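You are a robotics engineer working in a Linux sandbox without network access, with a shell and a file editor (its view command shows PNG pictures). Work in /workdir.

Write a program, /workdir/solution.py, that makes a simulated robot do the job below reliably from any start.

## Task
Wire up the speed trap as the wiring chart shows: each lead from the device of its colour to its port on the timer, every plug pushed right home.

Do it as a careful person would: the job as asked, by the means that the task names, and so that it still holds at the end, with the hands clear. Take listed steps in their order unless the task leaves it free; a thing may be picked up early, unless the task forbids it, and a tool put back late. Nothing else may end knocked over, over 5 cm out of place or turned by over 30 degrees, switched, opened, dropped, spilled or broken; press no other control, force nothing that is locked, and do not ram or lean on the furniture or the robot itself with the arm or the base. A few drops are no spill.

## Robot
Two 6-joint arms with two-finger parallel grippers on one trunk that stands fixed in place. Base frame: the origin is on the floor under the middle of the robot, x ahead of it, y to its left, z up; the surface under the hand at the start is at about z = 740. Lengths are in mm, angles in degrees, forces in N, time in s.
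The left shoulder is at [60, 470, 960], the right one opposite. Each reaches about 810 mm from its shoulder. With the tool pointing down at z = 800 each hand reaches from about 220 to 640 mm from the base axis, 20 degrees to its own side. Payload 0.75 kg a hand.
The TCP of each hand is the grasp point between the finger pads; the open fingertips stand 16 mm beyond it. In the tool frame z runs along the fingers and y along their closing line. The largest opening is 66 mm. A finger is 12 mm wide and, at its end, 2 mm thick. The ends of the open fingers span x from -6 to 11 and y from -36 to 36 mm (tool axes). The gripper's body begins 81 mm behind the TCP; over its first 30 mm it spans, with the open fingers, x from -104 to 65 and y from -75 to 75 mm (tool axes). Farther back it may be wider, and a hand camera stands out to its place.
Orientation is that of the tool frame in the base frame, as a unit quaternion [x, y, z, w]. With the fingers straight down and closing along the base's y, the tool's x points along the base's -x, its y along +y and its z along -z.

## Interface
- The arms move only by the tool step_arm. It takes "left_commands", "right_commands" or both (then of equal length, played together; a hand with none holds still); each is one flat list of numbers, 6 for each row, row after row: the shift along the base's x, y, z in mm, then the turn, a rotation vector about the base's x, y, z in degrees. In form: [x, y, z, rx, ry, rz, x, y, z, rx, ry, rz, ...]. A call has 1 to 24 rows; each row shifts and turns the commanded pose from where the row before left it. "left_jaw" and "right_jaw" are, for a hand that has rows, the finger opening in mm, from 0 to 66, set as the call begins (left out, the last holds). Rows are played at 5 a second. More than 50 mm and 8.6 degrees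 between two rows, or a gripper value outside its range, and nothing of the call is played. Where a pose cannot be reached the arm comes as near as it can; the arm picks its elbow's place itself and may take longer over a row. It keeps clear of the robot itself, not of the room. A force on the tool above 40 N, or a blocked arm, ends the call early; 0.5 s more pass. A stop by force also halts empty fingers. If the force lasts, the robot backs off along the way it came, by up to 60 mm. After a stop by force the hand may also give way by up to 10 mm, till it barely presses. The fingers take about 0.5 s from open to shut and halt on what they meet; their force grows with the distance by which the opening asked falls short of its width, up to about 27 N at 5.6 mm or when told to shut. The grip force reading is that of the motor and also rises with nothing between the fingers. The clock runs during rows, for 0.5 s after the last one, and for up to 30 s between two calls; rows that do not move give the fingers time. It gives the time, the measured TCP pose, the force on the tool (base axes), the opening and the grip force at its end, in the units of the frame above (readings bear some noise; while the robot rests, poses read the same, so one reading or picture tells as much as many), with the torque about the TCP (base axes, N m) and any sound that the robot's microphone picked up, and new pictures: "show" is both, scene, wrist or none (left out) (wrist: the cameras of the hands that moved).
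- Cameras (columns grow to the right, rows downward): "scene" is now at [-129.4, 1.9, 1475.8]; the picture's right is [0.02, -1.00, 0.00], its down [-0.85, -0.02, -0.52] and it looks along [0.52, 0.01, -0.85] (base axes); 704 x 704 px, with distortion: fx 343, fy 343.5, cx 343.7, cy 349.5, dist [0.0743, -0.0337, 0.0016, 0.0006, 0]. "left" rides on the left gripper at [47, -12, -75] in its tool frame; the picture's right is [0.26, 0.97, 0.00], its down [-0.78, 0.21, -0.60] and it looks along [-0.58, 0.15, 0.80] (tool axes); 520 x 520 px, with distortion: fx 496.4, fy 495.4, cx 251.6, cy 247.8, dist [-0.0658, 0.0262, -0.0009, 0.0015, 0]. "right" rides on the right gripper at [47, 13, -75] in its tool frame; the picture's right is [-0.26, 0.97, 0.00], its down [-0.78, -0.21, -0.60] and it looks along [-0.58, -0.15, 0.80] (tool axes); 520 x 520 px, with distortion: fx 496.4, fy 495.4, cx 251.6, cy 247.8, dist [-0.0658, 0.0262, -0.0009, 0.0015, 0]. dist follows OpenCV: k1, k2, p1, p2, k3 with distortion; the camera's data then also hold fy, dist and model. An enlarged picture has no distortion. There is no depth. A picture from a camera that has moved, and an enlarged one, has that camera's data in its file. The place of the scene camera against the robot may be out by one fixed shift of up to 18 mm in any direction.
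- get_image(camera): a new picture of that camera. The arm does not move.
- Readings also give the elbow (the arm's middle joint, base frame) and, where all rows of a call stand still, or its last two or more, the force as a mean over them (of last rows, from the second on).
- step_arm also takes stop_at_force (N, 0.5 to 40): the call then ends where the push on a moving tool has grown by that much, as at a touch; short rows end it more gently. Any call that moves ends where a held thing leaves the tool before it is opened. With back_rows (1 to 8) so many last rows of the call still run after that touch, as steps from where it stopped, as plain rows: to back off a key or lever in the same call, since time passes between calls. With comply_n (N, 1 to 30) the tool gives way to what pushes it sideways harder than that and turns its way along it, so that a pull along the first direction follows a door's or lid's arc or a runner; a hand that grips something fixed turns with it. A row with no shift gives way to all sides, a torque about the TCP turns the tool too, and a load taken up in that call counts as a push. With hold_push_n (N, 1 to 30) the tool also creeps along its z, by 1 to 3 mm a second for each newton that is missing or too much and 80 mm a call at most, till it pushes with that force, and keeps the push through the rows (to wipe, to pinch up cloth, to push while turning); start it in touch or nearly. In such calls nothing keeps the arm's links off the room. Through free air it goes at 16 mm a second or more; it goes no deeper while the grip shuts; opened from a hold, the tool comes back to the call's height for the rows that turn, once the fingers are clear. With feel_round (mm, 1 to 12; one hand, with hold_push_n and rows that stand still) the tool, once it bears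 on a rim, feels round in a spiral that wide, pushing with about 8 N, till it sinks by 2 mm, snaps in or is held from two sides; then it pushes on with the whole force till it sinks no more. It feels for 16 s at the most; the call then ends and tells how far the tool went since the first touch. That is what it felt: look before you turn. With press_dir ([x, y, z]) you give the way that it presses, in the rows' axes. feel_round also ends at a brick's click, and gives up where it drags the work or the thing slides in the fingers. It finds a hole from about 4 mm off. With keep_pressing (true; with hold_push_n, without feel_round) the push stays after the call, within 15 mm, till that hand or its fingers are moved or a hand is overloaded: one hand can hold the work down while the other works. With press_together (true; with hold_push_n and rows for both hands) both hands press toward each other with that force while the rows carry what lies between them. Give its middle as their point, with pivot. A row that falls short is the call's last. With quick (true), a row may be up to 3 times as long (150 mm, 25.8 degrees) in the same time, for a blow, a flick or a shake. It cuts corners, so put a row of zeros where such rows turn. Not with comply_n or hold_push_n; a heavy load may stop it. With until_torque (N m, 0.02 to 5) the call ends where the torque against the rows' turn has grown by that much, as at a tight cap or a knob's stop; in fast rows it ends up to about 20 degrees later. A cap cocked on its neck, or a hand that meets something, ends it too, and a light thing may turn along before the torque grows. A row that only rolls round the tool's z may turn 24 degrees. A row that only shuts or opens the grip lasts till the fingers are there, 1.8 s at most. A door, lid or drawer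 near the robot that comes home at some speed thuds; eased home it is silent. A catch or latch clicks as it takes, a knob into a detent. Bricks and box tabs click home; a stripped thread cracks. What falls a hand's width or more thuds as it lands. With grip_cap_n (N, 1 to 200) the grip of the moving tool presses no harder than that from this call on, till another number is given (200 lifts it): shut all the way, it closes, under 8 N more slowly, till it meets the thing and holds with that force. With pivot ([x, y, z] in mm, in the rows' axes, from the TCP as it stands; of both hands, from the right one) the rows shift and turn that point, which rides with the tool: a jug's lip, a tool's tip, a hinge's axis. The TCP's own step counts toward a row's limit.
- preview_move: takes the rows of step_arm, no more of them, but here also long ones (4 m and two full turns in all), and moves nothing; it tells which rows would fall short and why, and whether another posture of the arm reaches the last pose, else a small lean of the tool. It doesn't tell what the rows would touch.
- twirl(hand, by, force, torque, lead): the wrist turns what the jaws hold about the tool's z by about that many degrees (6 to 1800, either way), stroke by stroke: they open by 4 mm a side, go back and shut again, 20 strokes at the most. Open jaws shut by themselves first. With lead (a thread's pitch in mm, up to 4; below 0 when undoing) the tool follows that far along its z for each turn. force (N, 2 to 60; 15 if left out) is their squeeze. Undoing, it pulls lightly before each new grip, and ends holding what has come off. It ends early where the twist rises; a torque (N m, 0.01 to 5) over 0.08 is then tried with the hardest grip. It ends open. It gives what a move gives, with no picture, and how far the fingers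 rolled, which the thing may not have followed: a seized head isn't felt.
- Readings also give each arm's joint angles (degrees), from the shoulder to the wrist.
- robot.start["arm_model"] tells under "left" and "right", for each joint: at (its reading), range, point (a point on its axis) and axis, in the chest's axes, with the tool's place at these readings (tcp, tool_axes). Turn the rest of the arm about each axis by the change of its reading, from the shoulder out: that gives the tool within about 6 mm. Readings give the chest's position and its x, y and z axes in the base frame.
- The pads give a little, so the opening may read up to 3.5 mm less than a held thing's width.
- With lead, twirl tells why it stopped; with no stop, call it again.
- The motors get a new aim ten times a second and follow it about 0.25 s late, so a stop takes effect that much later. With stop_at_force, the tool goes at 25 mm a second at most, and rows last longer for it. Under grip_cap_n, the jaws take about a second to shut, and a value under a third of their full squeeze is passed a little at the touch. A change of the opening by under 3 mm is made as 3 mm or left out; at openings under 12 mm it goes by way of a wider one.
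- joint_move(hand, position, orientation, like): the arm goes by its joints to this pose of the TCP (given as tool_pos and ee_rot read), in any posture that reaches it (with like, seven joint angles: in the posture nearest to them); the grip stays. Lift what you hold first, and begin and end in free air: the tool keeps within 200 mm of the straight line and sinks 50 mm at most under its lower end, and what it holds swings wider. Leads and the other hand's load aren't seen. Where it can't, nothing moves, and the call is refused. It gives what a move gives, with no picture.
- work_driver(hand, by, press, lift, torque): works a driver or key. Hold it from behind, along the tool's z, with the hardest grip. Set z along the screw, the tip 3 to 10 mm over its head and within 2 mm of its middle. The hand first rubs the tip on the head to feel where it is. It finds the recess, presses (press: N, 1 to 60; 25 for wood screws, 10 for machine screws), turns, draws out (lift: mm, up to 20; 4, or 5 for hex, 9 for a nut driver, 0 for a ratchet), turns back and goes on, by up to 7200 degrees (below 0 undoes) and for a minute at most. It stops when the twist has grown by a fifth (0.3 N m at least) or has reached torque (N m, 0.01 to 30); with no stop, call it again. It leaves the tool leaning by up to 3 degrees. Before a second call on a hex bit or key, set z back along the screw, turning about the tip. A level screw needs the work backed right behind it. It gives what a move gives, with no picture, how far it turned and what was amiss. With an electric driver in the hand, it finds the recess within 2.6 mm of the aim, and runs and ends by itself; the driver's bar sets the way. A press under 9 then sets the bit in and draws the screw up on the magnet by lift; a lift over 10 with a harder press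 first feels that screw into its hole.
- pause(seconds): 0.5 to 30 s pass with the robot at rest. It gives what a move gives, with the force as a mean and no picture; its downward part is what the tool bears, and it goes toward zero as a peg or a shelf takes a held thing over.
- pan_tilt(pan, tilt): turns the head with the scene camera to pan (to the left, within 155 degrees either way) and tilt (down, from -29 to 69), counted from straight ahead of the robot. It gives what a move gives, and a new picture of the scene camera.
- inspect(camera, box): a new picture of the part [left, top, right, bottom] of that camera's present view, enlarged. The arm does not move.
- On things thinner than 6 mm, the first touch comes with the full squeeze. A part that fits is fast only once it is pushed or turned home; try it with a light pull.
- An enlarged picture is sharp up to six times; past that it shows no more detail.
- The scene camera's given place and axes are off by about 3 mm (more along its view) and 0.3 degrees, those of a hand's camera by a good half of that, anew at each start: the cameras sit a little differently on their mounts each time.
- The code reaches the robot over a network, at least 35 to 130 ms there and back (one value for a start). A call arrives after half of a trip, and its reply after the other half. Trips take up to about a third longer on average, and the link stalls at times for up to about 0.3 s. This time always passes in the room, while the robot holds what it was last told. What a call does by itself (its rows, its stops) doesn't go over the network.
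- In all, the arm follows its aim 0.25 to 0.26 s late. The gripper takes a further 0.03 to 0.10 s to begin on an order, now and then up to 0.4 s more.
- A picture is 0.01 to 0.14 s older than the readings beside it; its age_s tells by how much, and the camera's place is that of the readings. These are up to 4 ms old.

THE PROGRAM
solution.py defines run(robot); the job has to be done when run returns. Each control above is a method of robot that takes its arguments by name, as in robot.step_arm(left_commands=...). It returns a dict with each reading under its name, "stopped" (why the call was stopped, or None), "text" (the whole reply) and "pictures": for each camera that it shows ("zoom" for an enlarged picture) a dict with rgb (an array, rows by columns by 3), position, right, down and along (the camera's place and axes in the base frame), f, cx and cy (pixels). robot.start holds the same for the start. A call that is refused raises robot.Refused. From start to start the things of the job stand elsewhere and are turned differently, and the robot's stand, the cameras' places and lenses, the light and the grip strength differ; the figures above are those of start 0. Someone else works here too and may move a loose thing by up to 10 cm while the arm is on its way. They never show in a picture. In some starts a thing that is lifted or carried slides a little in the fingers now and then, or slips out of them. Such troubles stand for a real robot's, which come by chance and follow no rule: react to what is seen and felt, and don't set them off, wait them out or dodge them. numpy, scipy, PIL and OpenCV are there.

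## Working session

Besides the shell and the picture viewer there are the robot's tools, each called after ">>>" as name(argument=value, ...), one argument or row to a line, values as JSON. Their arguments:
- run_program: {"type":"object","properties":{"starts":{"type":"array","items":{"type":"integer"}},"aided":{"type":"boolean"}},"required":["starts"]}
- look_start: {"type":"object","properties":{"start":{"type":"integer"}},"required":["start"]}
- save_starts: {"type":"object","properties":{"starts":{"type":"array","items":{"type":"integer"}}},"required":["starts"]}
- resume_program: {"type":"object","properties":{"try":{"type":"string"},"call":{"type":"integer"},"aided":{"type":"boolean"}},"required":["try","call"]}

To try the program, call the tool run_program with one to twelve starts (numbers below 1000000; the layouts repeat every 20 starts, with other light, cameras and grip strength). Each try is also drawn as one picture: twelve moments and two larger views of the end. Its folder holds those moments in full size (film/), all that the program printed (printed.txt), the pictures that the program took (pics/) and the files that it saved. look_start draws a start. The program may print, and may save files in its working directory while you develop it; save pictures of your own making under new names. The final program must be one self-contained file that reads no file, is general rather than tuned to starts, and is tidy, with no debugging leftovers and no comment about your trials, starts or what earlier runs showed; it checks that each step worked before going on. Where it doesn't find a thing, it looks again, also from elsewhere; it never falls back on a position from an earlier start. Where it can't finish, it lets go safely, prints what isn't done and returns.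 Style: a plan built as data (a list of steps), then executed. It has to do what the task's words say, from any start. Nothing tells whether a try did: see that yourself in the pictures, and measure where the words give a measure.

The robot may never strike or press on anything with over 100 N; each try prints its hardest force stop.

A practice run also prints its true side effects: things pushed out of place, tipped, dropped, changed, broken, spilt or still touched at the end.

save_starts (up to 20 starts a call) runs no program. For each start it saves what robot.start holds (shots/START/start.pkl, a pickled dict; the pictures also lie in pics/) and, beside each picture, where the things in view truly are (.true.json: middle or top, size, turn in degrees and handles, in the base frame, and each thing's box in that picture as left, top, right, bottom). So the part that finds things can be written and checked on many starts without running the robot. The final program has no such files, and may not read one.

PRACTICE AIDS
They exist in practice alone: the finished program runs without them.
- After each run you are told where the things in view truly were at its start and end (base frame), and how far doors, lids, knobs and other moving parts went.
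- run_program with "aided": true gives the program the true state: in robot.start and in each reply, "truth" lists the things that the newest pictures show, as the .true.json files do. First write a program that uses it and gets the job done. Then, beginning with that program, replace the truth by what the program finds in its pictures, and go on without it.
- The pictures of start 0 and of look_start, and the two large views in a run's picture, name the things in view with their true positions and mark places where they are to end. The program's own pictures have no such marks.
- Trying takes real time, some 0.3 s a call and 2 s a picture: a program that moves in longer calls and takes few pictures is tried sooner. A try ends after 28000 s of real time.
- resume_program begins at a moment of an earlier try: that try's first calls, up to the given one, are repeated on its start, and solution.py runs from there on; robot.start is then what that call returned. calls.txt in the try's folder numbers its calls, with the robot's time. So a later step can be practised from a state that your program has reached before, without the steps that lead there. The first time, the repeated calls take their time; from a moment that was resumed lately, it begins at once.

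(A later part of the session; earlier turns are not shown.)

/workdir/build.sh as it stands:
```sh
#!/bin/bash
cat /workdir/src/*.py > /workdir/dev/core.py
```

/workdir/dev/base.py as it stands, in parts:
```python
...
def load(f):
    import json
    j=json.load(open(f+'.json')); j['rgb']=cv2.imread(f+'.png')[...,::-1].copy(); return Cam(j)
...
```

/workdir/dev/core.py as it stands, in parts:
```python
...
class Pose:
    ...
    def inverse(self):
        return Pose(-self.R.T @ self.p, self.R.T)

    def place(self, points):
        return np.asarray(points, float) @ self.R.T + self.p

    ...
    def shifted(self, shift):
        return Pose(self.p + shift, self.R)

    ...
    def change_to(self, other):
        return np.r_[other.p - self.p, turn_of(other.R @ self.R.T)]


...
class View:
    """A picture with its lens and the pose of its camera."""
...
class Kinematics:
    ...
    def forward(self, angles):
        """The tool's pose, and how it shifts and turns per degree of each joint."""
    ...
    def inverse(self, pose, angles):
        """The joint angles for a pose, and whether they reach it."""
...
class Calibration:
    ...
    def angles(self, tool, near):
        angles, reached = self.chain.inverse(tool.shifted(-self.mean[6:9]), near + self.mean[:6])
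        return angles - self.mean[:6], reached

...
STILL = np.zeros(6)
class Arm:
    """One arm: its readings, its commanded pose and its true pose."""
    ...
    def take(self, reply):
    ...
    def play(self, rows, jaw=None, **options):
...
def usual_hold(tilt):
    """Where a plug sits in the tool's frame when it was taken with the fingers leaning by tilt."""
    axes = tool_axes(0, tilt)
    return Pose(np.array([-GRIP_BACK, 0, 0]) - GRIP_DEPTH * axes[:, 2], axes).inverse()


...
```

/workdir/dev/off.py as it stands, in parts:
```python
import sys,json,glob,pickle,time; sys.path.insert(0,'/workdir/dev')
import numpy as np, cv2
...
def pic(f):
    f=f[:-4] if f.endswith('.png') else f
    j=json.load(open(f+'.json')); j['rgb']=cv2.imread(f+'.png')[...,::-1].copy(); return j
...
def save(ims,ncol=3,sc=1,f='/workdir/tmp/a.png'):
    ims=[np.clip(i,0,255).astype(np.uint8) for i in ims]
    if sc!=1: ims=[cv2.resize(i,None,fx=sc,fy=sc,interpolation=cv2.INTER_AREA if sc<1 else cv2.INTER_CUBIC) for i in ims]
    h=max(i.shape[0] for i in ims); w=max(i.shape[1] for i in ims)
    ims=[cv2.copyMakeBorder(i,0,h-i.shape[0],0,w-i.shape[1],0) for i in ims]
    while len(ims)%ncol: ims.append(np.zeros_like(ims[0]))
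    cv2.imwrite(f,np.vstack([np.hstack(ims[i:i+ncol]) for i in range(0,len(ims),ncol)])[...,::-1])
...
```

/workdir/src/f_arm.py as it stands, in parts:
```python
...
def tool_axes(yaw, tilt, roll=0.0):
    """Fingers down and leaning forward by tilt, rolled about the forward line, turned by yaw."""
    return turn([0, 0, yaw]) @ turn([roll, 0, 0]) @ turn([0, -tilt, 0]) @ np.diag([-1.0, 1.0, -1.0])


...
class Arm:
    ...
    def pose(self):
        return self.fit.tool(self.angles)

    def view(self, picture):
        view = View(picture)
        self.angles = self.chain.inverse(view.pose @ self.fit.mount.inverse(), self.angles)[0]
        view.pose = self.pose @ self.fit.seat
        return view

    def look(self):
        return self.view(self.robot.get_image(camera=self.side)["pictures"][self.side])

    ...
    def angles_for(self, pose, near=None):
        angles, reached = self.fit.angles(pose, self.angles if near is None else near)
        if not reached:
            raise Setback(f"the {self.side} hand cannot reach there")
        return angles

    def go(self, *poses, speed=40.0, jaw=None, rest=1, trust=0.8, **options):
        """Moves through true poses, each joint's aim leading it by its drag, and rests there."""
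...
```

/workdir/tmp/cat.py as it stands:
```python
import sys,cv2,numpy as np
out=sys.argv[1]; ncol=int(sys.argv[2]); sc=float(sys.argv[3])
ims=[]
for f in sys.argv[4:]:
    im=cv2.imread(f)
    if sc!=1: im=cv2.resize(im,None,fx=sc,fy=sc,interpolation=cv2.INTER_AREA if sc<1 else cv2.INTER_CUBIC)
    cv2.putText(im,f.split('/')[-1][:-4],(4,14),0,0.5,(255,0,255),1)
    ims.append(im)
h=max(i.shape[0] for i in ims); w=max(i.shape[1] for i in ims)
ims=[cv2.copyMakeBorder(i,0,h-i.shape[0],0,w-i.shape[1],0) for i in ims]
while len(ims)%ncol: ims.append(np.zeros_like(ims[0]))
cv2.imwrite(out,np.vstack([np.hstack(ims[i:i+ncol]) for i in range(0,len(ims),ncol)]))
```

View /workdir/tmp/a.png

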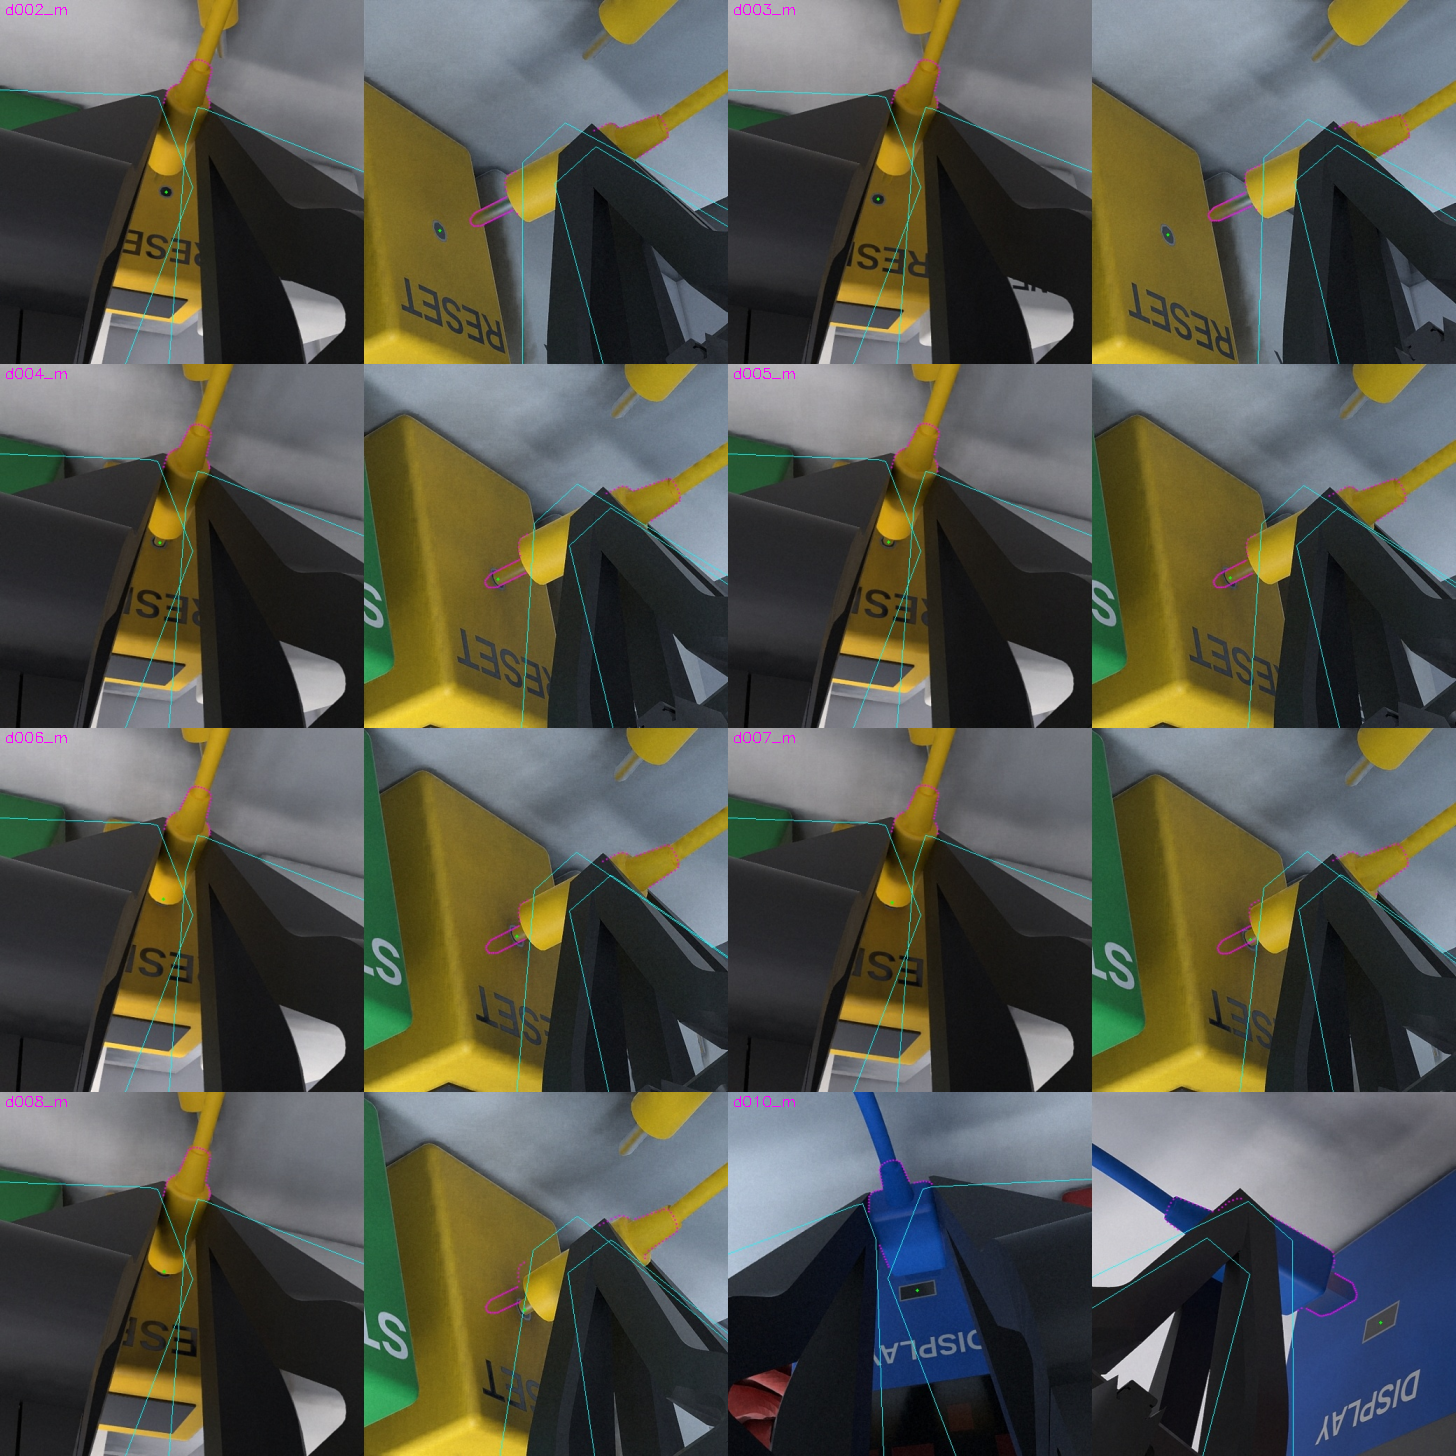

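```bash
cd /workdir && ls runs/018_start0/pics | grep png | tr '\n' ' '; z0=($(ls runs/018_start0/pics/*zoom.png)); z1=($(ls runs/018_start1/pics/*zoom.png)); python3 tmp/cat.py tmp/a.png 4 0.75 ${z0[11]} ${z0[12]} ${z1[11]} ${z1[12]} ${z0[16]} ${z0[18]} ${z0[20]} ${z0[21]} ${z1[15]} ${z1[16]} ${z1[18]} ${z1[19]}; grep -v glide runs/018_start1/printed.txt | cut -c1-200 | head -40
```

```text
000_left.png 000_right.png 000_scene.png 003_scene.png 004_zoom.png 005_zoom.png 006_zoom.png 007_scene.png 009_left.png 013_right.png 015_zoom.png 018_left.png 027_right.png 028_left.png 029_zoom.png 032_left.png 033_zoom.png 050_left.png 051_zoom.png 053_left.png 054_zoom.png 059_left.png 060_zoom.png 065_left.png 066_zoom.png 070_left.png 071_zoom.png 076_zoom.png 078_zoom.png 082_zoom.png 085_right.png 094_left.png 095_right.png 096_zoom.png 099_right.png 100_zoom.png 117_right.png 118_zoom.png 121_right.png 122_zoom.png 126_right.png 127_zoom.png 132_right.png 133_zoom.png 139_zoom.png 141_zoom.png 145_scene.png calibrate left 5 [-0.18  0.05  0.21  0.89 -0.09 -0.58 -0.75 11.99 -1.06  0.14  0.01  0.02  0.02 -0.01 -0.01]
calibrate right 6 [ 0.66 -0.02 -0.2   0.76 -1.1  -0.97  1.85 10.15 -0.02  0.12 -0.01  0.    0.01  0.01 -0.  ]
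scene [[0.15 0.05 0.17]]
hover 5 [-2.88  2.61 -1.17 -0.15  0.71  1.3 ] [[0.65 0.77 0.72]]
above [-1.22  2.71 -1.75  0.33  0.12 -0.1 ]
down [ 0.93  0.64 -0.79  0.04  0.11 -0.13] [-3.2  1.6  2.4]
grip [ 2.42 -0.13 -0.51 -0.11 -0.36  0.01] [-1.6  0.9  2.3] 10.7
lifted 10.7
watch 7
  measure q [0.73 0.65] support [0.69 0.73 0.   0.79 0.88 0.78] moved [ 2.06 -2.35  0.46  0.05 -0.54 -0.02] anchors [ 0.05 -0.31  0.01] [ 0.32 -0.44 -0.42]
lined [-13.42  -1.11   0.97] [ 0.17  0.89 -0.5 ]
  measure q [0.71 0.66] support [0.69 0.93 0.   0.79 0.88 0.8 ] moved [-0.18  0.04  0.27 -0.   -0.18 -0.27] anchors [ 0.05 -0.07  0.06] [ 0.38 -0.46 -0.41]
lined [-13.36  -1.46   1.59] [ 0.13  0.75 -0.73]
  measure q [0. 0.] support [0.63 0.78 0.   0.78 0.56 0.73] moved [-0.15  0.09  0.07  0.02  0.1   0.26] anchors [ 0.05 -0.07  0.06] [ 0.38 -0.46 -0.41]
in [ 1.73  0.11 -0.15] [ 0.18 -0.1   0.39]
push 6.0 [ 3.01  0.69 -0.66] [0.18 0.07 0.42] [-6.   2.4  1.8]
  measure q [0. 0.] support [0.63 0.73 0.   0.76 0.53 0.61] moved [ 0.2   0.07 -0.38  0.02  0.03  0.01] anchors [ 0.05 -0.07  0.06] [ 0.38 -0.46 -0.41]
   seen [ 3.61  1.02 -0.79] [0.2  0.12 0.42]
push 8.0 [ 3.87  0.92 -1.19] [0.18 0.37 0.43] [-8.1  2.8  1.3]
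push 10.0 [ 5.04  0.86 -1.42] [0.18 0.58 0.54] [-10.6   1.6   3.5]
push 12.0 [ 8.64  1.14 -1.46] [0.25 0.59 0.52] [-10.7   2.7   4.8]
  measure q [0. 0.] support [0.66 0.75 0.   0.78 0.5  0.32] moved [-0.06 -0.08  0.42  0.02 -0.24  0.02] anchors [ 0.05 -0.07  0.06] [ 0.38 -0.46 -0.41]
   seen [ 8.72  0.94 -0.78] [0.26 0.41 0.53]
push 14.0 [ 8.96  0.57 -1.85] [0.28 0.61 0.54] [-13.1   2.3   4.2]
push 16.0 [ 9.1   0.41 -2.29] [0.4  0.84 0.45] [-15.2   2.7   6.2]
push 18.0 [ 9.35  0.31 -2.78] [0.47 1.16 0.48] [-16.2   4.    7.7]
  measure q [0. 0.] support [0.67 0.81 0.   0.78 0.48 0.29] moved [ 0.01  0.34  0.75  0.07 -2.91  0.86] anchors [ 0.05 -0.07  0.06] [ 0.38 -0.46 -0.41]
   seen [ 9.66  0.99 -0.92] [ 0.51 -1.69  1.39]
push 20.0 [ 9.72  0.62 -3.98] [0.62 1.77 0.93] [-19.3   4.1   7.7]
push 22.0 [ 9.96  0.82 -4.68] [0.67 1.91 0.93] [-21.7   4.8   9.3]
push 24.0 [10.14  0.81 -4.96] [0.71 2.05 0.91] [-24.6   4.9   9.8]
  measure q [0. 0.] support [0.66 0.79 0.   0.66 0.21 0.21] moved [-0.23  0.32  0.93  0.08 -2.6   0.76] anchors [ 0.05 -0.07  0.06] [ 0.38 -0.46 -0.41]
   seen [10.    1.21 -3.32] [ 0.74 -0.53  1.71]
push 26.0 [10.75  1.38 -6.01] [0.6  2.49 1.28] [-24.5   6.4  12. ]
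scene [[0.45 0.6  0.85]]
hover 2 [ 1.98 -0.09 -2.13 -0.05 -0.06  0.27] [[0.67 0.74 0.96]]
above [-2.05 -2.57 -3.76 -0.72  0.23  0.07]
down [ 0.61  0.56  1.08  0.16  0.06 -0.26] [-7.1 -6.   5.8]
grip [ 2.11  0.66  1.22  0.38 -0.08 -0.3 ] [-3.5 -3.2  2.3] 17.0
lifted 17.0
```

View /workdir/tmp/a.png

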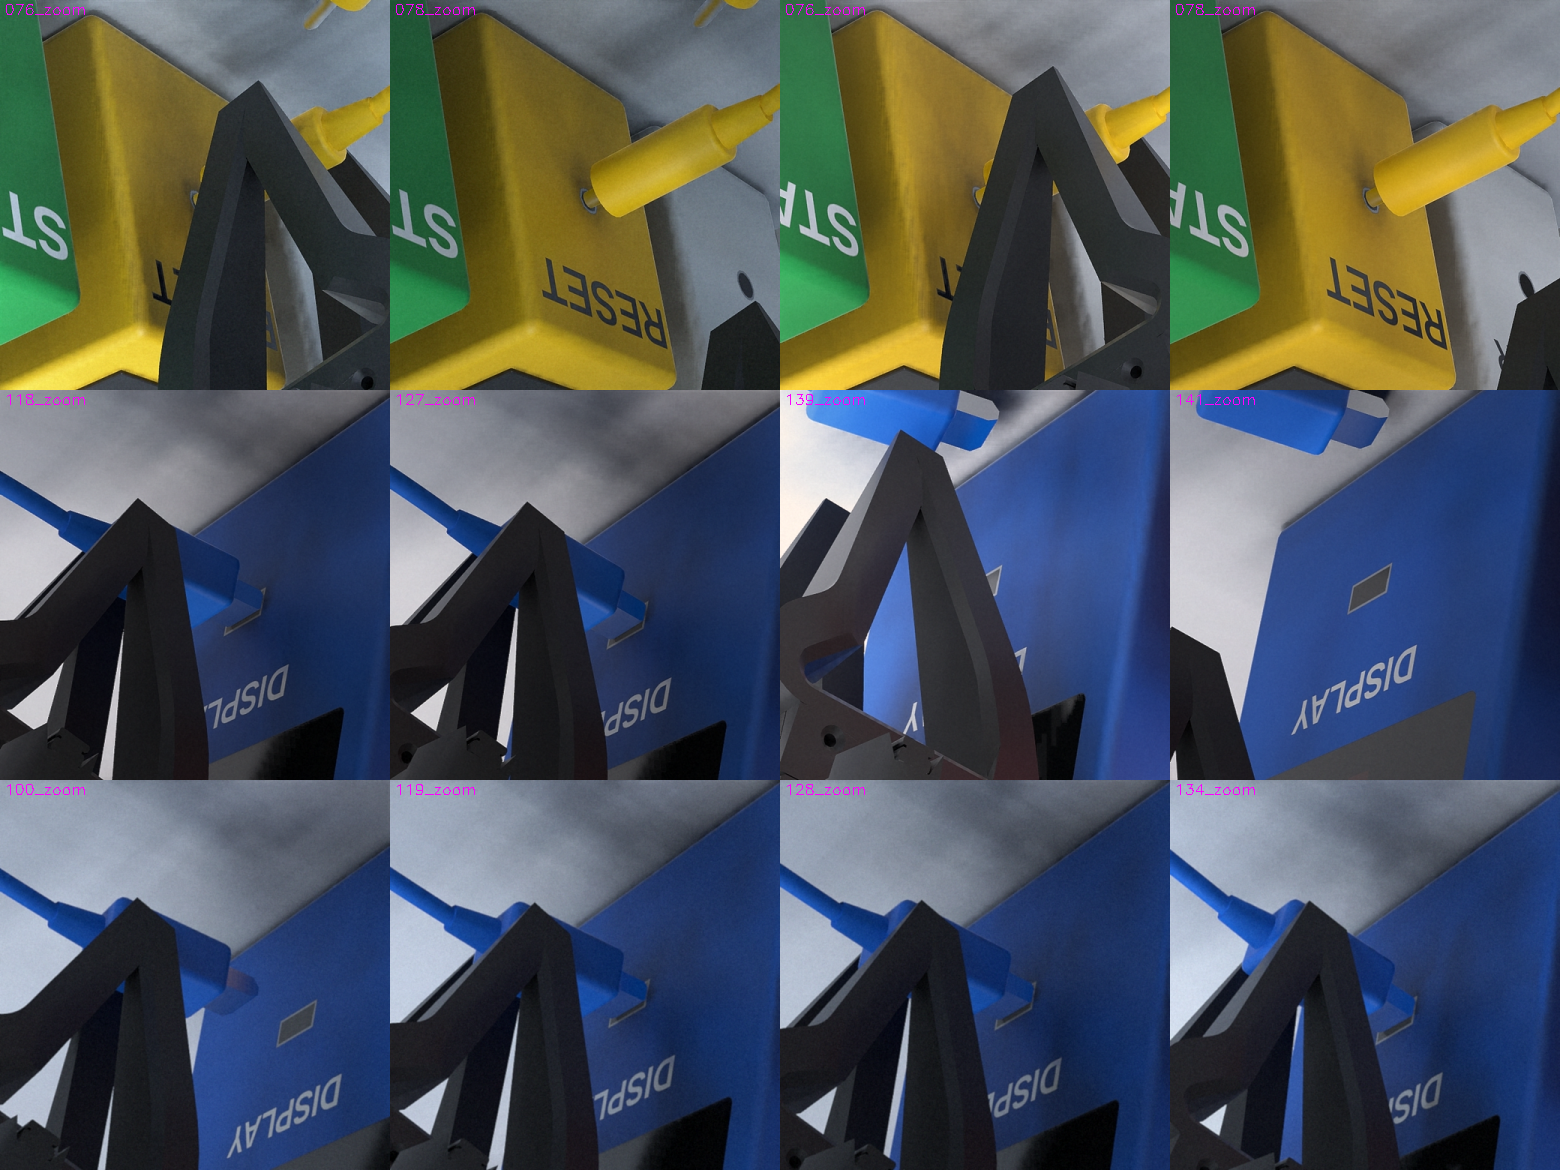

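```bash
cd /workdir && python3 - <<'E'
import sys; sys.path.insert(0,'dev')
from off import *
ims=[pic(f)['rgb'] for f in ('runs/015_start0/pics/031_zoom','runs/015_start0/pics/034_zoom','runs/015_start0/pics/038_zoom')]
for f in ('runs/018_start0/pics/095_right','runs/018_start1/pics/099_right','runs/018_start1/pics/118_right'):
    try: ims.append(cv2.resize(pic(f)['rgb'][170:330,170:330],(520,520),interpolation=cv2.INTER_CUBIC))
    except Exception as e: print(e)
save(ims,3)
E
```

```text
(no output)
```

View /workdir/tmp/a.png

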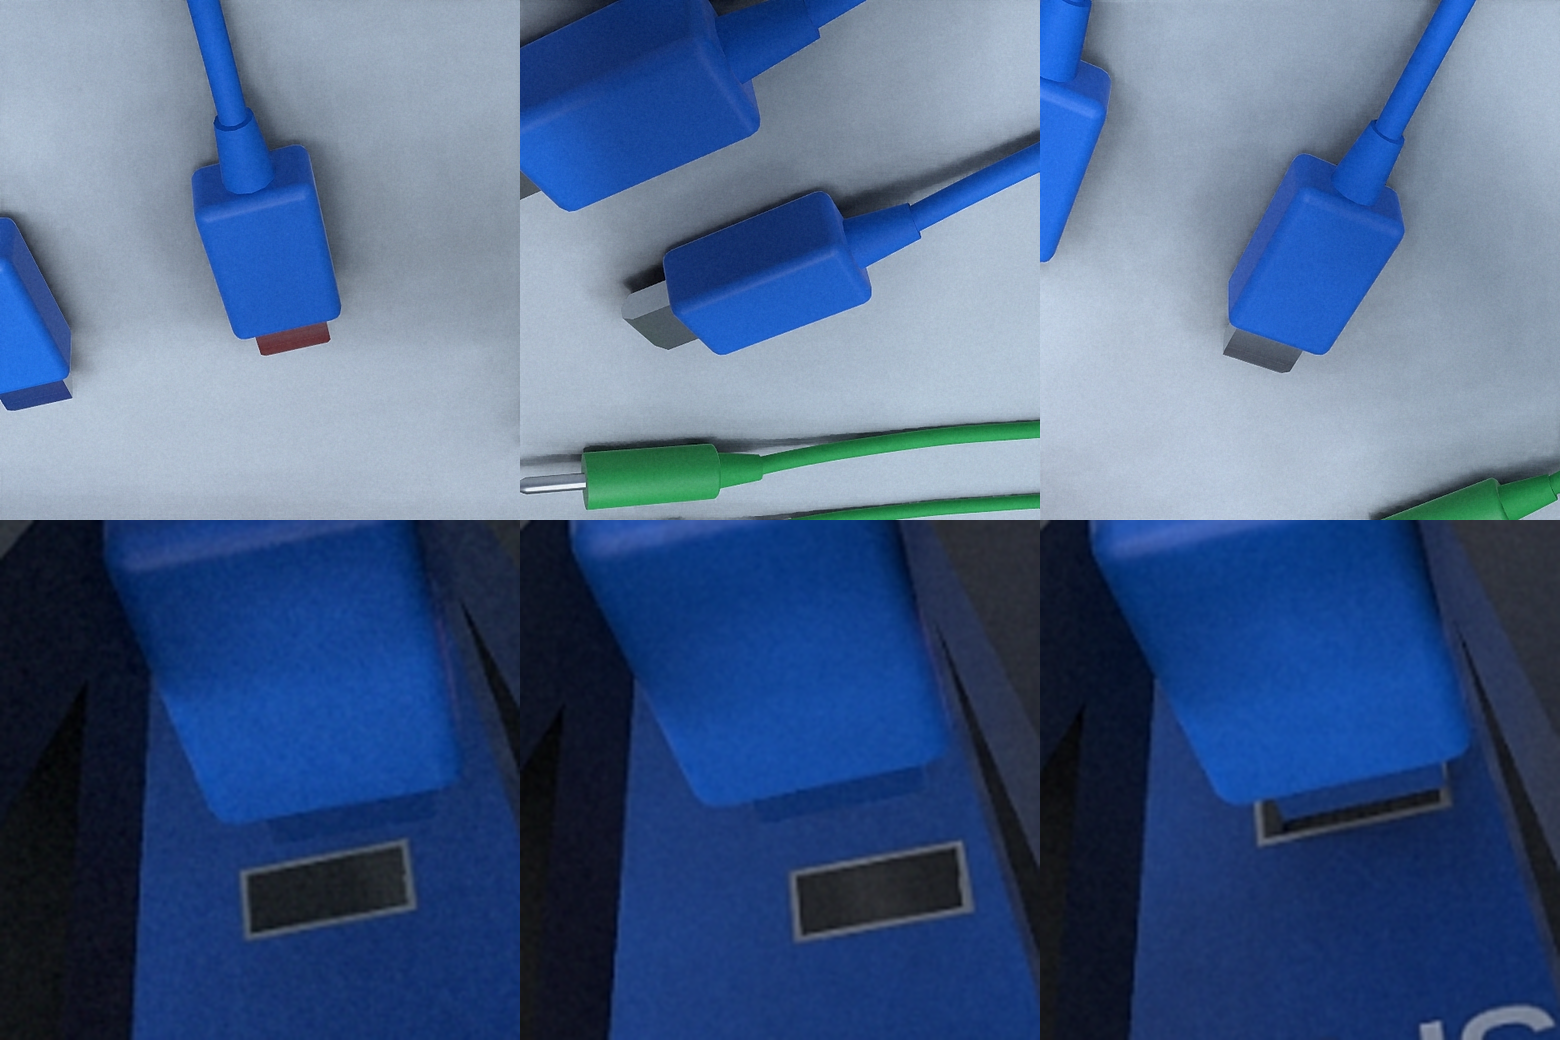

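```bash
cd /workdir && sed -n 48,70p runs/018_start0/calls.txt && cat > solution.py <<'E'
import sys; sys.path.insert(0,'/workdir/dev')
from off import *
def run(robot):
    st=pickle.load(open('/workdir/shots/0/start.pkl','rb'))
    class Rb: start=st
    A=Arm(Rb,'left'); A.robot=robot; A.take(robot.start); A.aim=A.read.shifted([5,0,0])
    r=robot.get_image(camera='left'); print(list(r.keys())); r=robot.inspect(camera='left',box=[100,100,300,300]); print(list(r.keys()))
    rng=np.random.default_rng(0); log=[]; q0=A.chain.inverse(A.aim,A.angles)[0]
    for k in range(40):
        q=q0+rng.uniform(-1,1,6)*[.8,1,1,2,2,2]
        aim=A.chain.forward(q)[0]; ch=A.aim.change_to(aim); A.aim=aim
        r=A.play([ch/2,ch/2,STILL,STILL,STILL])
        log.append((q,A.angles.copy(),A.chain.forward(A.angles)[1],np.r_[r.get('left_mean force',r['left_ft_force']),r['left_torque']]))
    pickle.dump(log,open('log.pkl','wb'))
E
```

```text
48 50.1 s inspect
49 51.2 s step_arm
50 52.4 s step_arm
51 53.4 s step_arm
52 53.5 s get_image
53 53.6 s inspect
54 54.7 s step_arm
55 55.7 s step_arm
56 56.8 s step_arm
57 56.9 s get_image
58 57.0 s inspect
59 58.1 s step_arm
60 59.1 s step_arm
61 60.1 s step_arm
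62 60.3 s get_image
63 60.4 s inspect
64 61.5 s step_arm
65 62.5 s step_arm
66 63.5 s step_arm
67 63.6 s inspect
68 65.3 s step_arm
69 65.4 s inspect
70 69.0 s step_arm
```

>>> resume_program(
  try="018_start0",
  call=58,
)

```text
start 0: the program ran to its end; ended at 123 s after 42 calls; force stops 0; side effects: trap yellow lead a is still touched; picture: runs/019_start0/film.png
truly, at the start (base frame, mm): white lead middle [321.0, 124.0, 745.0]; white plug middle [414.0, 198.0, 746.0], turned -61.0 degrees; white plug middle [436.0, 158.0, 746.0], turned -65.0 degrees; green lead middle [317.0, -17.0, 742.0]; green plug middle [439.0, -21.0, 746.0], turned -103.0 degrees; green plug middle [428.0, -66.0, 746.0], turned -103.0 degrees; yellow lead middle [302.0, 276.0, 742.0]; yellow plug middle [417.0, 313.0, 746.0], turned -83.0 degrees; yellow plug middle [423.0, 268.0, 746.0], turned -83.0 degrees; blue lead middle [301.0, -201.0, 742.0]; blue plug middle [400.0, -135.0, 746.0], turned -68.0 degrees; blue plug middle [418.0, -178.0, 746.0], turned -68.0 degrees; red lead middle [314.0, 78.0, 742.0]; red plug middle [436.0, 86.0, 746.0], turned -97.0 degrees; red plug middle [430.0, 40.0, 746.0], turned -98.0 degrees
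truly, at the end (base frame, mm): white lead middle [321.0, 124.0, 745.0]; white plug middle [414.0, 198.0, 746.0], turned -61.0 degrees; white plug middle [436.0, 158.0, 746.0], turned -65.0 degrees; green lead middle [317.0, -17.0, 742.0]; green plug middle [439.0, -21.0, 746.0], turned -103.0 degrees; green plug middle [428.0, -66.0, 746.0], turned -103.0 degrees; yellow lead middle [356.0, 262.0, 749.0]; yellow plug middle [487.0, 268.0, 775.0], turned -89.0 degrees; yellow plug middle [452.0, 263.0, 746.0], turned -64.0 degrees; blue lead middle [301.0, -201.0, 742.0]; blue plug middle [400.0, -135.0, 746.0], turned -68.0 degrees; blue plug middle [418.0, -178.0, 746.0], turned -68.0 degrees; red lead middle [314.0, 78.0, 742.0]; red plug middle [436.0, 86.0, 746.0], turned -97.0 degrees; red plug middle [430.0, 40.0, 746.0], turned -98.0 degrees; wiring chart middle [837.0, 58.0, 873.0], turned -89.0 degrees
['stopped', 'text', 'taken', 'pictures']
['stopped', 'text', '2.57 times; it has an f, cx and cy of its own', 'pictures']
```

```bash
cd /workdir && cat > tmp/t11.py <<'E'
import sys; sys.path.insert(0,'dev')
from off import *
L=pickle.load(open(sorted(glob.glob('runs/*/log.pkl'))[-1],'rb'))
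lag=np.array([np.radians(l[0]-l[1]) for l in L]); T=[]
for l in L:
    J=l[2].copy(); J[:3]=np.degrees(J[:3])/1000; T.append(J.T@l[3])
T=np.array(T)
for j in range(6):
    c=np.polyfit(lag[:,j],T[:,j],1); print(j,c,'res',(np.polyval(c,lag[:,j])-T[:,j]).std(),'of',T[:,j].std(),'lag sd deg',np.degrees(lag[:,j].std()), 'inv',1/np.polyfit(T[:,j],lag[:,j],1)[0])
E
python3 tmp/t11.py
```

```text
0 [-72.69   0.21] res 0.2061354756250659 of 0.6718859930772672 lag sd deg 0.5040596594925704 inv -80.24216261188084
1 [-149.94   -0.31] res 1.8888542131227775 of 2.3417734487253172 lag sd deg 0.5289498099964108 inv -429.1263048399264
2 [-258.44   -0.03] res 1.0337909796777442 of 2.857962257735438 lag sd deg 0.5906956982402601 inv -297.3489082807638
3 [-23.     0.72] res 0.1979154545144473 of 0.2778750888812938 lag sd deg 0.48599115335197485 inv -46.67133192951106
4 [-92.8    3.44] res 0.7921881107276033 of 1.3768957891206501 lag sd deg 0.695335150306387 inv -138.71486954847026
5 [-8.14 -0.02] res 0.06868724659933374 of 0.11412822111053798 lag sd deg 0.6414942384948232 inv -12.76396724958331
```

```bash
cd /workdir && cat >> tmp/t11.py <<'E'
X=np.c_[lag,np.ones(len(lag))]
A=np.linalg.lstsq(X,T,rcond=None)[0]; print(A.T); print((X@A-T).std(0))
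W=np.array([l[3] for l in L]); A=np.linalg.lstsq(X,W,rcond=None)[0]; print(A.T); print((X@A-W).std(0),W.std(0))
for l,t in list(zip(L,T))[:14]: print(l[0]-l[1],l[3],t)
print(L[0][2],L[0][1])
E
python3 tmp/t11.py | tail -38
```

```text
2 [-258.44   -0.03] res 1.0337909796777442 of 2.857962257735438 lag sd deg 0.5906956982402601 inv -297.3489082807638
3 [-23.     0.72] res 0.1979154545144473 of 0.2778750888812938 lag sd deg 0.48599115335197485 inv -46.67133192951106
4 [-92.8    3.44] res 0.7921881107276033 of 1.3768957891206501 lag sd deg 0.695335150306387 inv -138.71486954847026
5 [-8.14 -0.02] res 0.06868724659933374 of 0.11412822111053798 lag sd deg 0.6414942384948232 inv -12.76396724958331
[[ -67.49    0.38    7.31  -19.68    0.75    4.43    0.68]
 [ -31.27 -165.96 -178.94   15.4    92.49   18.45   -3.98]
 [ -12.92  -22.51 -216.98  -15.56  -76.83    4.9     1.97]
 [ -14.51   -2.36  -11.24  -13.86   -0.66   -6.23    0.31]
 [   8.41   24.14  -78.6   -10.9   -71.24   -1.95    2.19]
 [   1.37    0.23    0.32   -7.31    1.2    -7.24    0.09]]
[0.12 0.83 0.41 0.07 0.17 0.03]
[[  58.39 -211.6   340.02   98.52  365.9    18.53  -12.81]
 [ 127.9   100.13 -185.41   14.39 -175.8    -1.88    4.21]
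 [  79.98  446.09  255.47  -62.66 -376.77  -47.96   14.41]
 [   2.11    1.01    5.42    3.94   -8.1     0.95    0.2 ]
 [   3.33    0.52    4.47   -2.07   -9.83   -1.51    0.37]
 [   1.92    0.48    1.87   -6.4    -0.84   -7.25    0.14]]
[1.07 0.58 2.07 0.06 0.07 0.03] [6.9  3.32 5.45 0.12 0.12 0.11]
[-0.68 -0.1  -1.61  0.44  0.69 -0.67] [-16.37   5.13  -1.25  -0.1    0.14   0.09] [1.08 3.53 7.16 0.87 3.15 0.12]
[ 0.03  0.78 -0.48  1.19  0.93 -1.23] [-10.17   4.41   9.04   0.13   0.12   0.12] [ 0.09 -2.13  2.23  0.17  1.85  0.08]
[ 0.01 -0.59 -0.26 -0.03  1.12 -0.21] [-4.07 -0.3   0.36  0.05  0.3   0.21] [0.74 0.71 1.57 0.5  0.84 0.19]
[-1.01  0.11 -1.54  0.33  0.15 -0.58] [-22.71   6.69   5.33   0.05   0.06   0.06] [1.73 1.57 7.98 0.88 4.03 0.04]
[0.09 0.06 0.2  1.29 1.05 0.37] [-4.2   1.71  9.22  0.18  0.16 -0.04] [ 0.17 -3.28 -0.39 -0.11  0.63 -0.08]
[ 0.14  0.07 -1.52  0.55  0.4  -0.8 ] [-18.96   8.45   4.36   0.02   0.15   0.14] [0.15 1.68 7.34 0.55 3.83 0.13]
[-0.45  1.   -0.01  0.31  0.71 -1.34] [-10.58   2.12  14.39   0.09   0.19   0.26] [ 0.99 -4.69  0.57  0.44  1.4   0.23]
[-0.02 -0.08 -1.1   1.5  -0.48 -0.38] [-18.87   8.87   9.59   0.18   0.33  -0.01] [ 0.11 -0.49  6.25  0.28  3.82 -0.05]
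[-1.17  0.87 -0.26  0.24  1.78 -1.98] [-7.34 -1.37  5.71 -0.22  0.03  0.29] [ 1.77 -1.73  0.75  0.82  0.57  0.34]
[-0.24 -0.43 -1.01  0.64 -0.38 -0.84] [-18.59   7.5    8.92   0.22   0.38   0.14] [ 0.46 -0.27  6.13  0.47  3.74  0.09]
[-0.23 -0.34 -1.75  0.2  -0.09  0.31] [-23.53   9.7    5.48   0.03   0.32   0.07] [0.61 2.12 9.07 0.7  4.73 0.07]
[-1.05  0.98 -1.02  0.21  0.88 -0.82] [-18.6    4.8   12.53  -0.07   0.07   0.12] [ 1.63 -2.58  4.23  0.73  2.78  0.14]
[-0.67  0.98 -0.74  1.49  0.84 -0.56] [-15.09   4.97  13.56   0.17   0.12   0.06] [ 0.91 -3.42  2.91  0.3   2.42  0.01]
[ 0.33  0.02 -0.25  0.96  0.64 -0.58] [-9.39  4.33 11.33  0.23  0.26  0.12] [-0.04 -3.15  1.51  0.08  1.76  0.05]
[[-3.53 -2.61 -6.13 -1.15 -2.52  0.  ]
 [-7.29  1.46  3.43 -1.37  2.29  0.  ]
 [-0.   -8.09 -4.6  -0.33 -0.76  0.  ]
 [ 0.    0.49  0.49 -0.62  0.63 -0.29]
 [ 0.    0.87  0.87  0.35  0.75  0.  ]
 [-1.    0.    0.    0.7   0.18  0.96]] [ 29.18  29.6  105.13 -15.    31.45  41.38]
```

```bash
cd /workdir && python3 - <<'E'
s=open('src/f_arm.py').read()
a=s.index('    def view(self, picture):'); b=s.index('    def look(')
s=s[:a]+'''    def view(self, picture):
        view = View(picture)
        view.pose = self.pose @ self.fit.seat @ (self.read @ self.fit.mount).inverse() @ view.pose
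        return view

'''+s[b:]
open('src/f_arm.py','w').write(s)
E
./build.sh; cat > solution.py <<'E'
import sys; sys.path.insert(0,'/workdir/dev')
from off import *
def run(robot):
    rng=np.random.default_rng(int(robot.start['left_tool_pos'][0]*10)); log=[]
    k=int(robot.start['left_tool_pos'][0]*10)%2
    side=('left','right')[k]
    A=Arm(robot,side); pt=usual_hold(18).place([14,0,0])
    for y in (300,60):
        P=Pose(np.array([450,A.sign*y,900.]),tool_axes(0,18))
        A.go(P); A.go(P.shifted([-12,0,0]),speed=10); A.go(P,speed=5); A.go(P.shifted([-12,0,0]),speed=10); A.go(P,speed=5)
        for sp in (0.7,2,5):
            E=[]
            for k in range(8):
                A.go(P.shifted([-12-rng.uniform(0,2),0,0]),speed=10,trust=0)
                G=P.shifted([rng.uniform(-1,1),0,0]); q=A.angles_for(G)
                A.go(G,speed=sp,trust=0,rest=1)
                E.append(np.r_[A.pose.place(pt)-G.place(pt),A.angles-q])
            E=np.array(E); print(side,y,sp,'mean',E.mean(0),'sd',E.std(0))
E
```

```text
(no output)
```

>>> run_program(
  starts=[0,1,2],
)

```text
start 0: the program ran to its end; ended at 245 s after 119 calls; force stops 0; side effects: none; picture: runs/020_start0/film.png
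truly, at the start (base frame, mm): white lead middle [321.0, 124.0, 745.0]; white plug middle [414.0, 198.0, 746.0], turned -61.0 degrees; white plug middle [436.0, 158.0, 746.0], turned -65.0 degrees; green lead middle [317.0, -17.0, 742.0]; green plug middle [439.0, -21.0, 746.0], turned -103.0 degrees; green plug middle [428.0, -66.0, 746.0], turned -103.0 degrees; yellow lead middle [302.0, 276.0, 742.0]; yellow plug middle [417.0, 313.0, 746.0], turned -83.0 degrees; yellow plug middle [423.0, 268.0, 746.0], turned -83.0 degrees; blue lead middle [301.0, -201.0, 742.0]; blue plug middle [400.0, -135.0, 746.0], turned -68.0 degrees; blue plug middle [418.0, -178.0, 746.0], turned -68.0 degrees; red lead middle [314.0, 78.0, 742.0]; red plug middle [436.0, 86.0, 746.0], turned -97.0 degrees; red plug middle [430.0, 40.0, 746.0], turned -98.0 degrees
truly, at the end (base frame, mm): white lead middle [321.0, 124.0, 745.0]; white plug middle [414.0, 198.0, 746.0], turned -61.0 degrees; white plug middle [436.0, 158.0, 746.0], turned -65.0 degrees; green lead middle [317.0, -17.0, 742.0]; green plug middle [439.0, -21.0, 746.0], turned -103.0 degrees; green plug middle [428.0, -66.0, 746.0], turned -103.0 degrees; yellow lead middle [302.0, 276.0, 742.0]; yellow plug middle [417.0, 313.0, 746.0], turned -83.0 degrees; yellow plug middle [423.0, 268.0, 746.0], turned -83.0 degrees; blue lead middle [301.0, -201.0, 742.0]; blue plug middle [400.0, -135.0, 746.0], turned -68.0 degrees; blue plug middle [418.0, -178.0, 746.0], turned -68.0 degrees; red lead middle [314.0, 78.0, 742.0]; red plug middle [436.0, 86.0, 746.0], turned -97.0 degrees; red plug middle [430.0, 40.0, 746.0], turned -98.0 degrees; wiring chart middle [837.0, 58.0, 873.0], turned -89.0 degrees
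left 300 0.7 mean [-1.05 -4.02  0.85  0.65  0.07 -0.29 -0.21  0.31  0.98] sd [1.01 1.55 0.57 0.26 0.13 0.24 0.21 0.12 0.46]
left 300 2 mean [-2.46 -5.25  1.12  0.98 -0.09 -0.07 -0.49  0.25  1.57] sd [0.41 0.63 0.4  0.1  0.09 0.13 0.13 0.16 0.2 ]
left 300 5 mean [-2.01 -4.87  1.65  0.88 -0.14 -0.09 -0.43  0.2   1.46] sd [0.46 0.22 0.41 0.03 0.09 0.14 0.1  0.11 0.13]
left 60 0.7 mean [-4.02 -5.35  1.38  0.75  0.28 -0.73 -0.2   0.54  0.95] sd [1.51 2.73 0.57 0.27 0.46 0.78 0.07 0.38 0.44]
left 60 2 mean [ -2.06 -10.38   6.     0.96   0.71  -2.24  -0.29   0.9    1.44] sd [0.8  0.99 5.91 0.05 0.46 0.38 0.12 0.29 0.14]
left 60 5 mean [ -1.66 -10.45   5.97   0.97   0.78  -2.31  -0.39   0.88   1.63] sd [0.57 0.74 4.48 0.08 0.43 0.21 0.13 0.24 0.13]

start 1: the program ran to its end; ended at 237 s after 118 calls; force stops 0; side effects: none; picture: runs/020_start1/film.png
truly, at the start (base frame, mm): white lead middle [344.0, 193.0, 742.0]; white plug middle [460.0, 217.0, 746.0], turned -90.0 degrees; white plug middle [461.0, 171.0, 746.0], turned -90.0 degrees; green lead middle [318.0, -48.0, 743.0]; green plug middle [431.0, 4.0, 746.0], turned -73.0 degrees; green plug middle [432.0, -36.0, 746.0], turned -73.0 degrees; yellow lead middle [354.0, 260.0, 742.0]; yellow plug middle [466.0, 308.0, 746.0], turned -78.0 degrees; yellow plug middle [475.0, 263.0, 746.0], turned -78.0 degrees; blue lead middle [377.0, -97.0, 744.0]; blue plug middle [494.0, -87.0, 746.0], turned -94.0 degrees; blue plug middle [492.0, -132.0, 746.0], turned -98.0 degrees; red lead middle [361.0, 82.0, 742.0]; red plug middle [483.0, 89.0, 746.0], turned -98.0 degrees; red plug middle [476.0, 43.0, 746.0], turned -98.0 degrees
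truly, at the end (base frame, mm): white lead middle [344.0, 193.0, 742.0]; white plug middle [460.0, 217.0, 746.0], turned -90.0 degrees; white plug middle [461.0, 171.0, 746.0], turned -90.0 degrees; green lead middle [318.0, -48.0, 743.0]; green plug middle [431.0, 4.0, 746.0], turned -73.0 degrees; green plug middle [432.0, -36.0, 746.0], turned -73.0 degrees; yellow lead middle [354.0, 260.0, 742.0]; yellow plug middle [466.0, 308.0, 746.0], turned -78.0 degrees; yellow plug middle [475.0, 263.0, 746.0], turned -78.0 degrees; blue lead middle [377.0, -97.0, 744.0]; blue plug middle [494.0, -87.0, 746.0], turned -94.0 degrees; blue plug middle [492.0, -132.0, 746.0], turned -98.0 degrees; red lead middle [361.0, 82.0, 742.0]; red plug middle [483.0, 89.0, 746.0], turned -98.0 degrees; red plug middle [476.0, 43.0, 746.0], turned -98.0 degrees; red t-shirt middle [733.0, -349.0, 772.0], its own corners (two of the hem, then the upper outer ends) [[654.0, -354.0, 741.0], [726.0, -344.0, 741.0], [782.0, -447.0, 741.0], [678.0, -272.0, 741.0]], the middle of its top edge [816.0, -371.0, 745.0], 20% lying open
right 300 0.7 mean [-0.34  3.35  1.62  0.39  0.02 -0.41  0.19  0.4   0.3 ] sd [0.82 1.84 0.42 0.36 0.11 0.11 0.3  0.11 0.63]
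right 300 2 mean [-0.33  5.86  2.59  0.88  0.08 -0.61 -0.31  0.49  1.36] sd [0.63 0.84 0.41 0.15 0.09 0.16 0.2  0.16 0.3 ]
right 300 5 mean [-0.15  6.18  2.75  0.9   0.1  -0.68 -0.29  0.51  1.4 ] sd [0.49 0.29 0.3  0.09 0.11 0.14 0.23 0.12 0.2 ]
right 60 0.7 mean [ 2.7   0.9   1.58 -0.09  0.4  -0.95 -0.12  0.35  0.31] sd [1.9  1.86 0.53 0.1  0.55 1.06 0.12 0.5  0.11]
right 60 2 mean [ 5.39  4.15  5.4   0.    0.82 -2.29 -0.34  0.76  0.65] sd [0.79 0.91 2.95 0.06 0.3  0.33 0.1  0.28 0.18]
right 60 5 mean [ 5.21  4.27  6.05  0.04  0.89 -2.55 -0.35  1.07  0.6 ] sd [0.82 1.03 4.71 0.06 0.36 0.43 0.13 0.33 0.15]

start 2: the program ran to its end; ended at 232 s after 116 calls; force stops 0; side effects: none; picture: runs/020_start2/film.png
truly, at the start (base frame, mm): white lead middle [284.0, 173.0, 742.0]; white plug middle [397.0, 210.0, 746.0], turned -83.0 degrees; white plug middle [403.0, 164.0, 746.0], turned -83.0 degrees; green lead middle [270.0, -46.0, 742.0]; green plug middle [391.0, -37.0, 746.0], turned -97.0 degrees; green plug middle [386.0, -83.0, 746.0], turned -97.0 degrees; yellow lead middle [290.0, 260.0, 742.0]; yellow plug middle [406.0, 294.0, 746.0], turned -85.0 degrees; yellow plug middle [410.0, 248.0, 746.0], turned -85.0 degrees; blue lead middle [324.0, -196.0, 742.0]; blue plug middle [432.0, -146.0, 746.0], turned -76.0 degrees; blue plug middle [443.0, -191.0, 746.0], turned -76.0 degrees; red lead middle [314.0, 89.0, 742.0]; red plug middle [435.0, 95.0, 746.0], turned -98.0 degrees; red plug middle [429.0, 49.0, 746.0], turned -98.0 degrees
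truly, at the end (base frame, mm): white lead middle [284.0, 173.0, 742.0]; white plug middle [397.0, 210.0, 746.0], turned -83.0 degrees; white plug middle [403.0, 164.0, 746.0], turned -83.0 degrees; green lead middle [270.0, -46.0, 742.0]; green plug middle [391.0, -37.0, 746.0], turned -97.0 degrees; green plug middle [386.0, -83.0, 746.0], turned -97.0 degrees; yellow lead middle [290.0, 260.0, 742.0]; yellow plug middle [406.0, 294.0, 746.0], turned -85.0 degrees; yellow plug middle [410.0, 248.0, 746.0], turned -85.0 degrees; blue lead middle [324.0, -196.0, 742.0]; blue plug middle [432.0, -146.0, 746.0], turned -76.0 degrees; blue plug middle [443.0, -191.0, 746.0], turned -76.0 degrees; red lead middle [314.0, 89.0, 742.0]; red plug middle [435.0, 95.0, 746.0], turned -98.0 degrees; red plug middle [429.0, 49.0, 746.0], turned -98.0 degrees; wiring chart middle [839.0, 10.0, 873.0], turned -91.0 degrees
right 300 0.7 mean [-0.43  3.8   1.61  0.58 -0.02 -0.25 -0.26  0.16  0.75] sd [0.64 2.11 1.11 0.34 0.12 0.23 0.3  0.14 0.59]
right 300 2 mean [-0.41  6.9   3.01  1.05  0.03 -0.56 -0.53  0.35  1.38] sd [0.73 0.6  0.34 0.08 0.18 0.23 0.2  0.17 0.28]
right 300 5 mean [-0.82  7.29  2.68  1.12 -0.   -0.42 -0.55  0.18  1.57] sd [0.49 0.44 0.79 0.07 0.11 0.11 0.09 0.08 0.14]
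right 60 0.7 mean [ 0.31  5.78  4.27  0.41  0.49 -1.58 -0.1   0.62  0.62] sd [2.11 2.75 5.54 0.07 0.39 1.05 0.12 0.35 0.23]
right 60 2 mean [ 2.76  8.74  8.76  0.44  0.71 -2.69 -0.2   0.9   0.64] sd [0.68 0.77 5.56 0.08 0.56 0.32 0.11 0.16 0.1 ]
right 60 5 mean [ 2.38  9.52  9.72  0.55  0.7  -2.82 -0.29  0.99  0.84] sd [0.73 0.77 4.65 0.08 0.44 0.25 0.12 0.17 0.12]
```

```bash
cd /workdir && cat > solution.py <<'E'
import sys; sys.path.insert(0,'/workdir/dev')
from off import *
def run(robot):
    A=Arm(robot,'left')
    P=Pose(np.array([400,300,900.]),tool_axes(0,18)); A.go(P)
    def cyc(tag,row,n,reps=4):
        row=np.array(row,float); out=[]
        for k in range(reps):
            A.play([row]*n); r=A.play([-row*n]+[np.array([-20,-20,20,0,0,0.]),np.array([20,20,-20,0,0,0.]),STILL]); out.append(P.change_to(A.read))
        print(tag,*out,sep='\n   ')
    cyc('plain',[1,0,0,0,0,0],12,3)
    cyc('y .04',[1,0.04,0,0,0,0],20)
    cyc('y .14',[1,0.14,0,0,0,0],20)
    cyc('y .4',[1,0.4,0,0,0,0],20)
    cyc('rot .02',[1,0,0,0.02,0.02,0.02],20)
    cyc('rot .14',[1,0,0,0.14,0.14,0.14],20)
    cyc('x .3',[.3,0,0,0,0,0],20)
E
```

```text
(no output)
```

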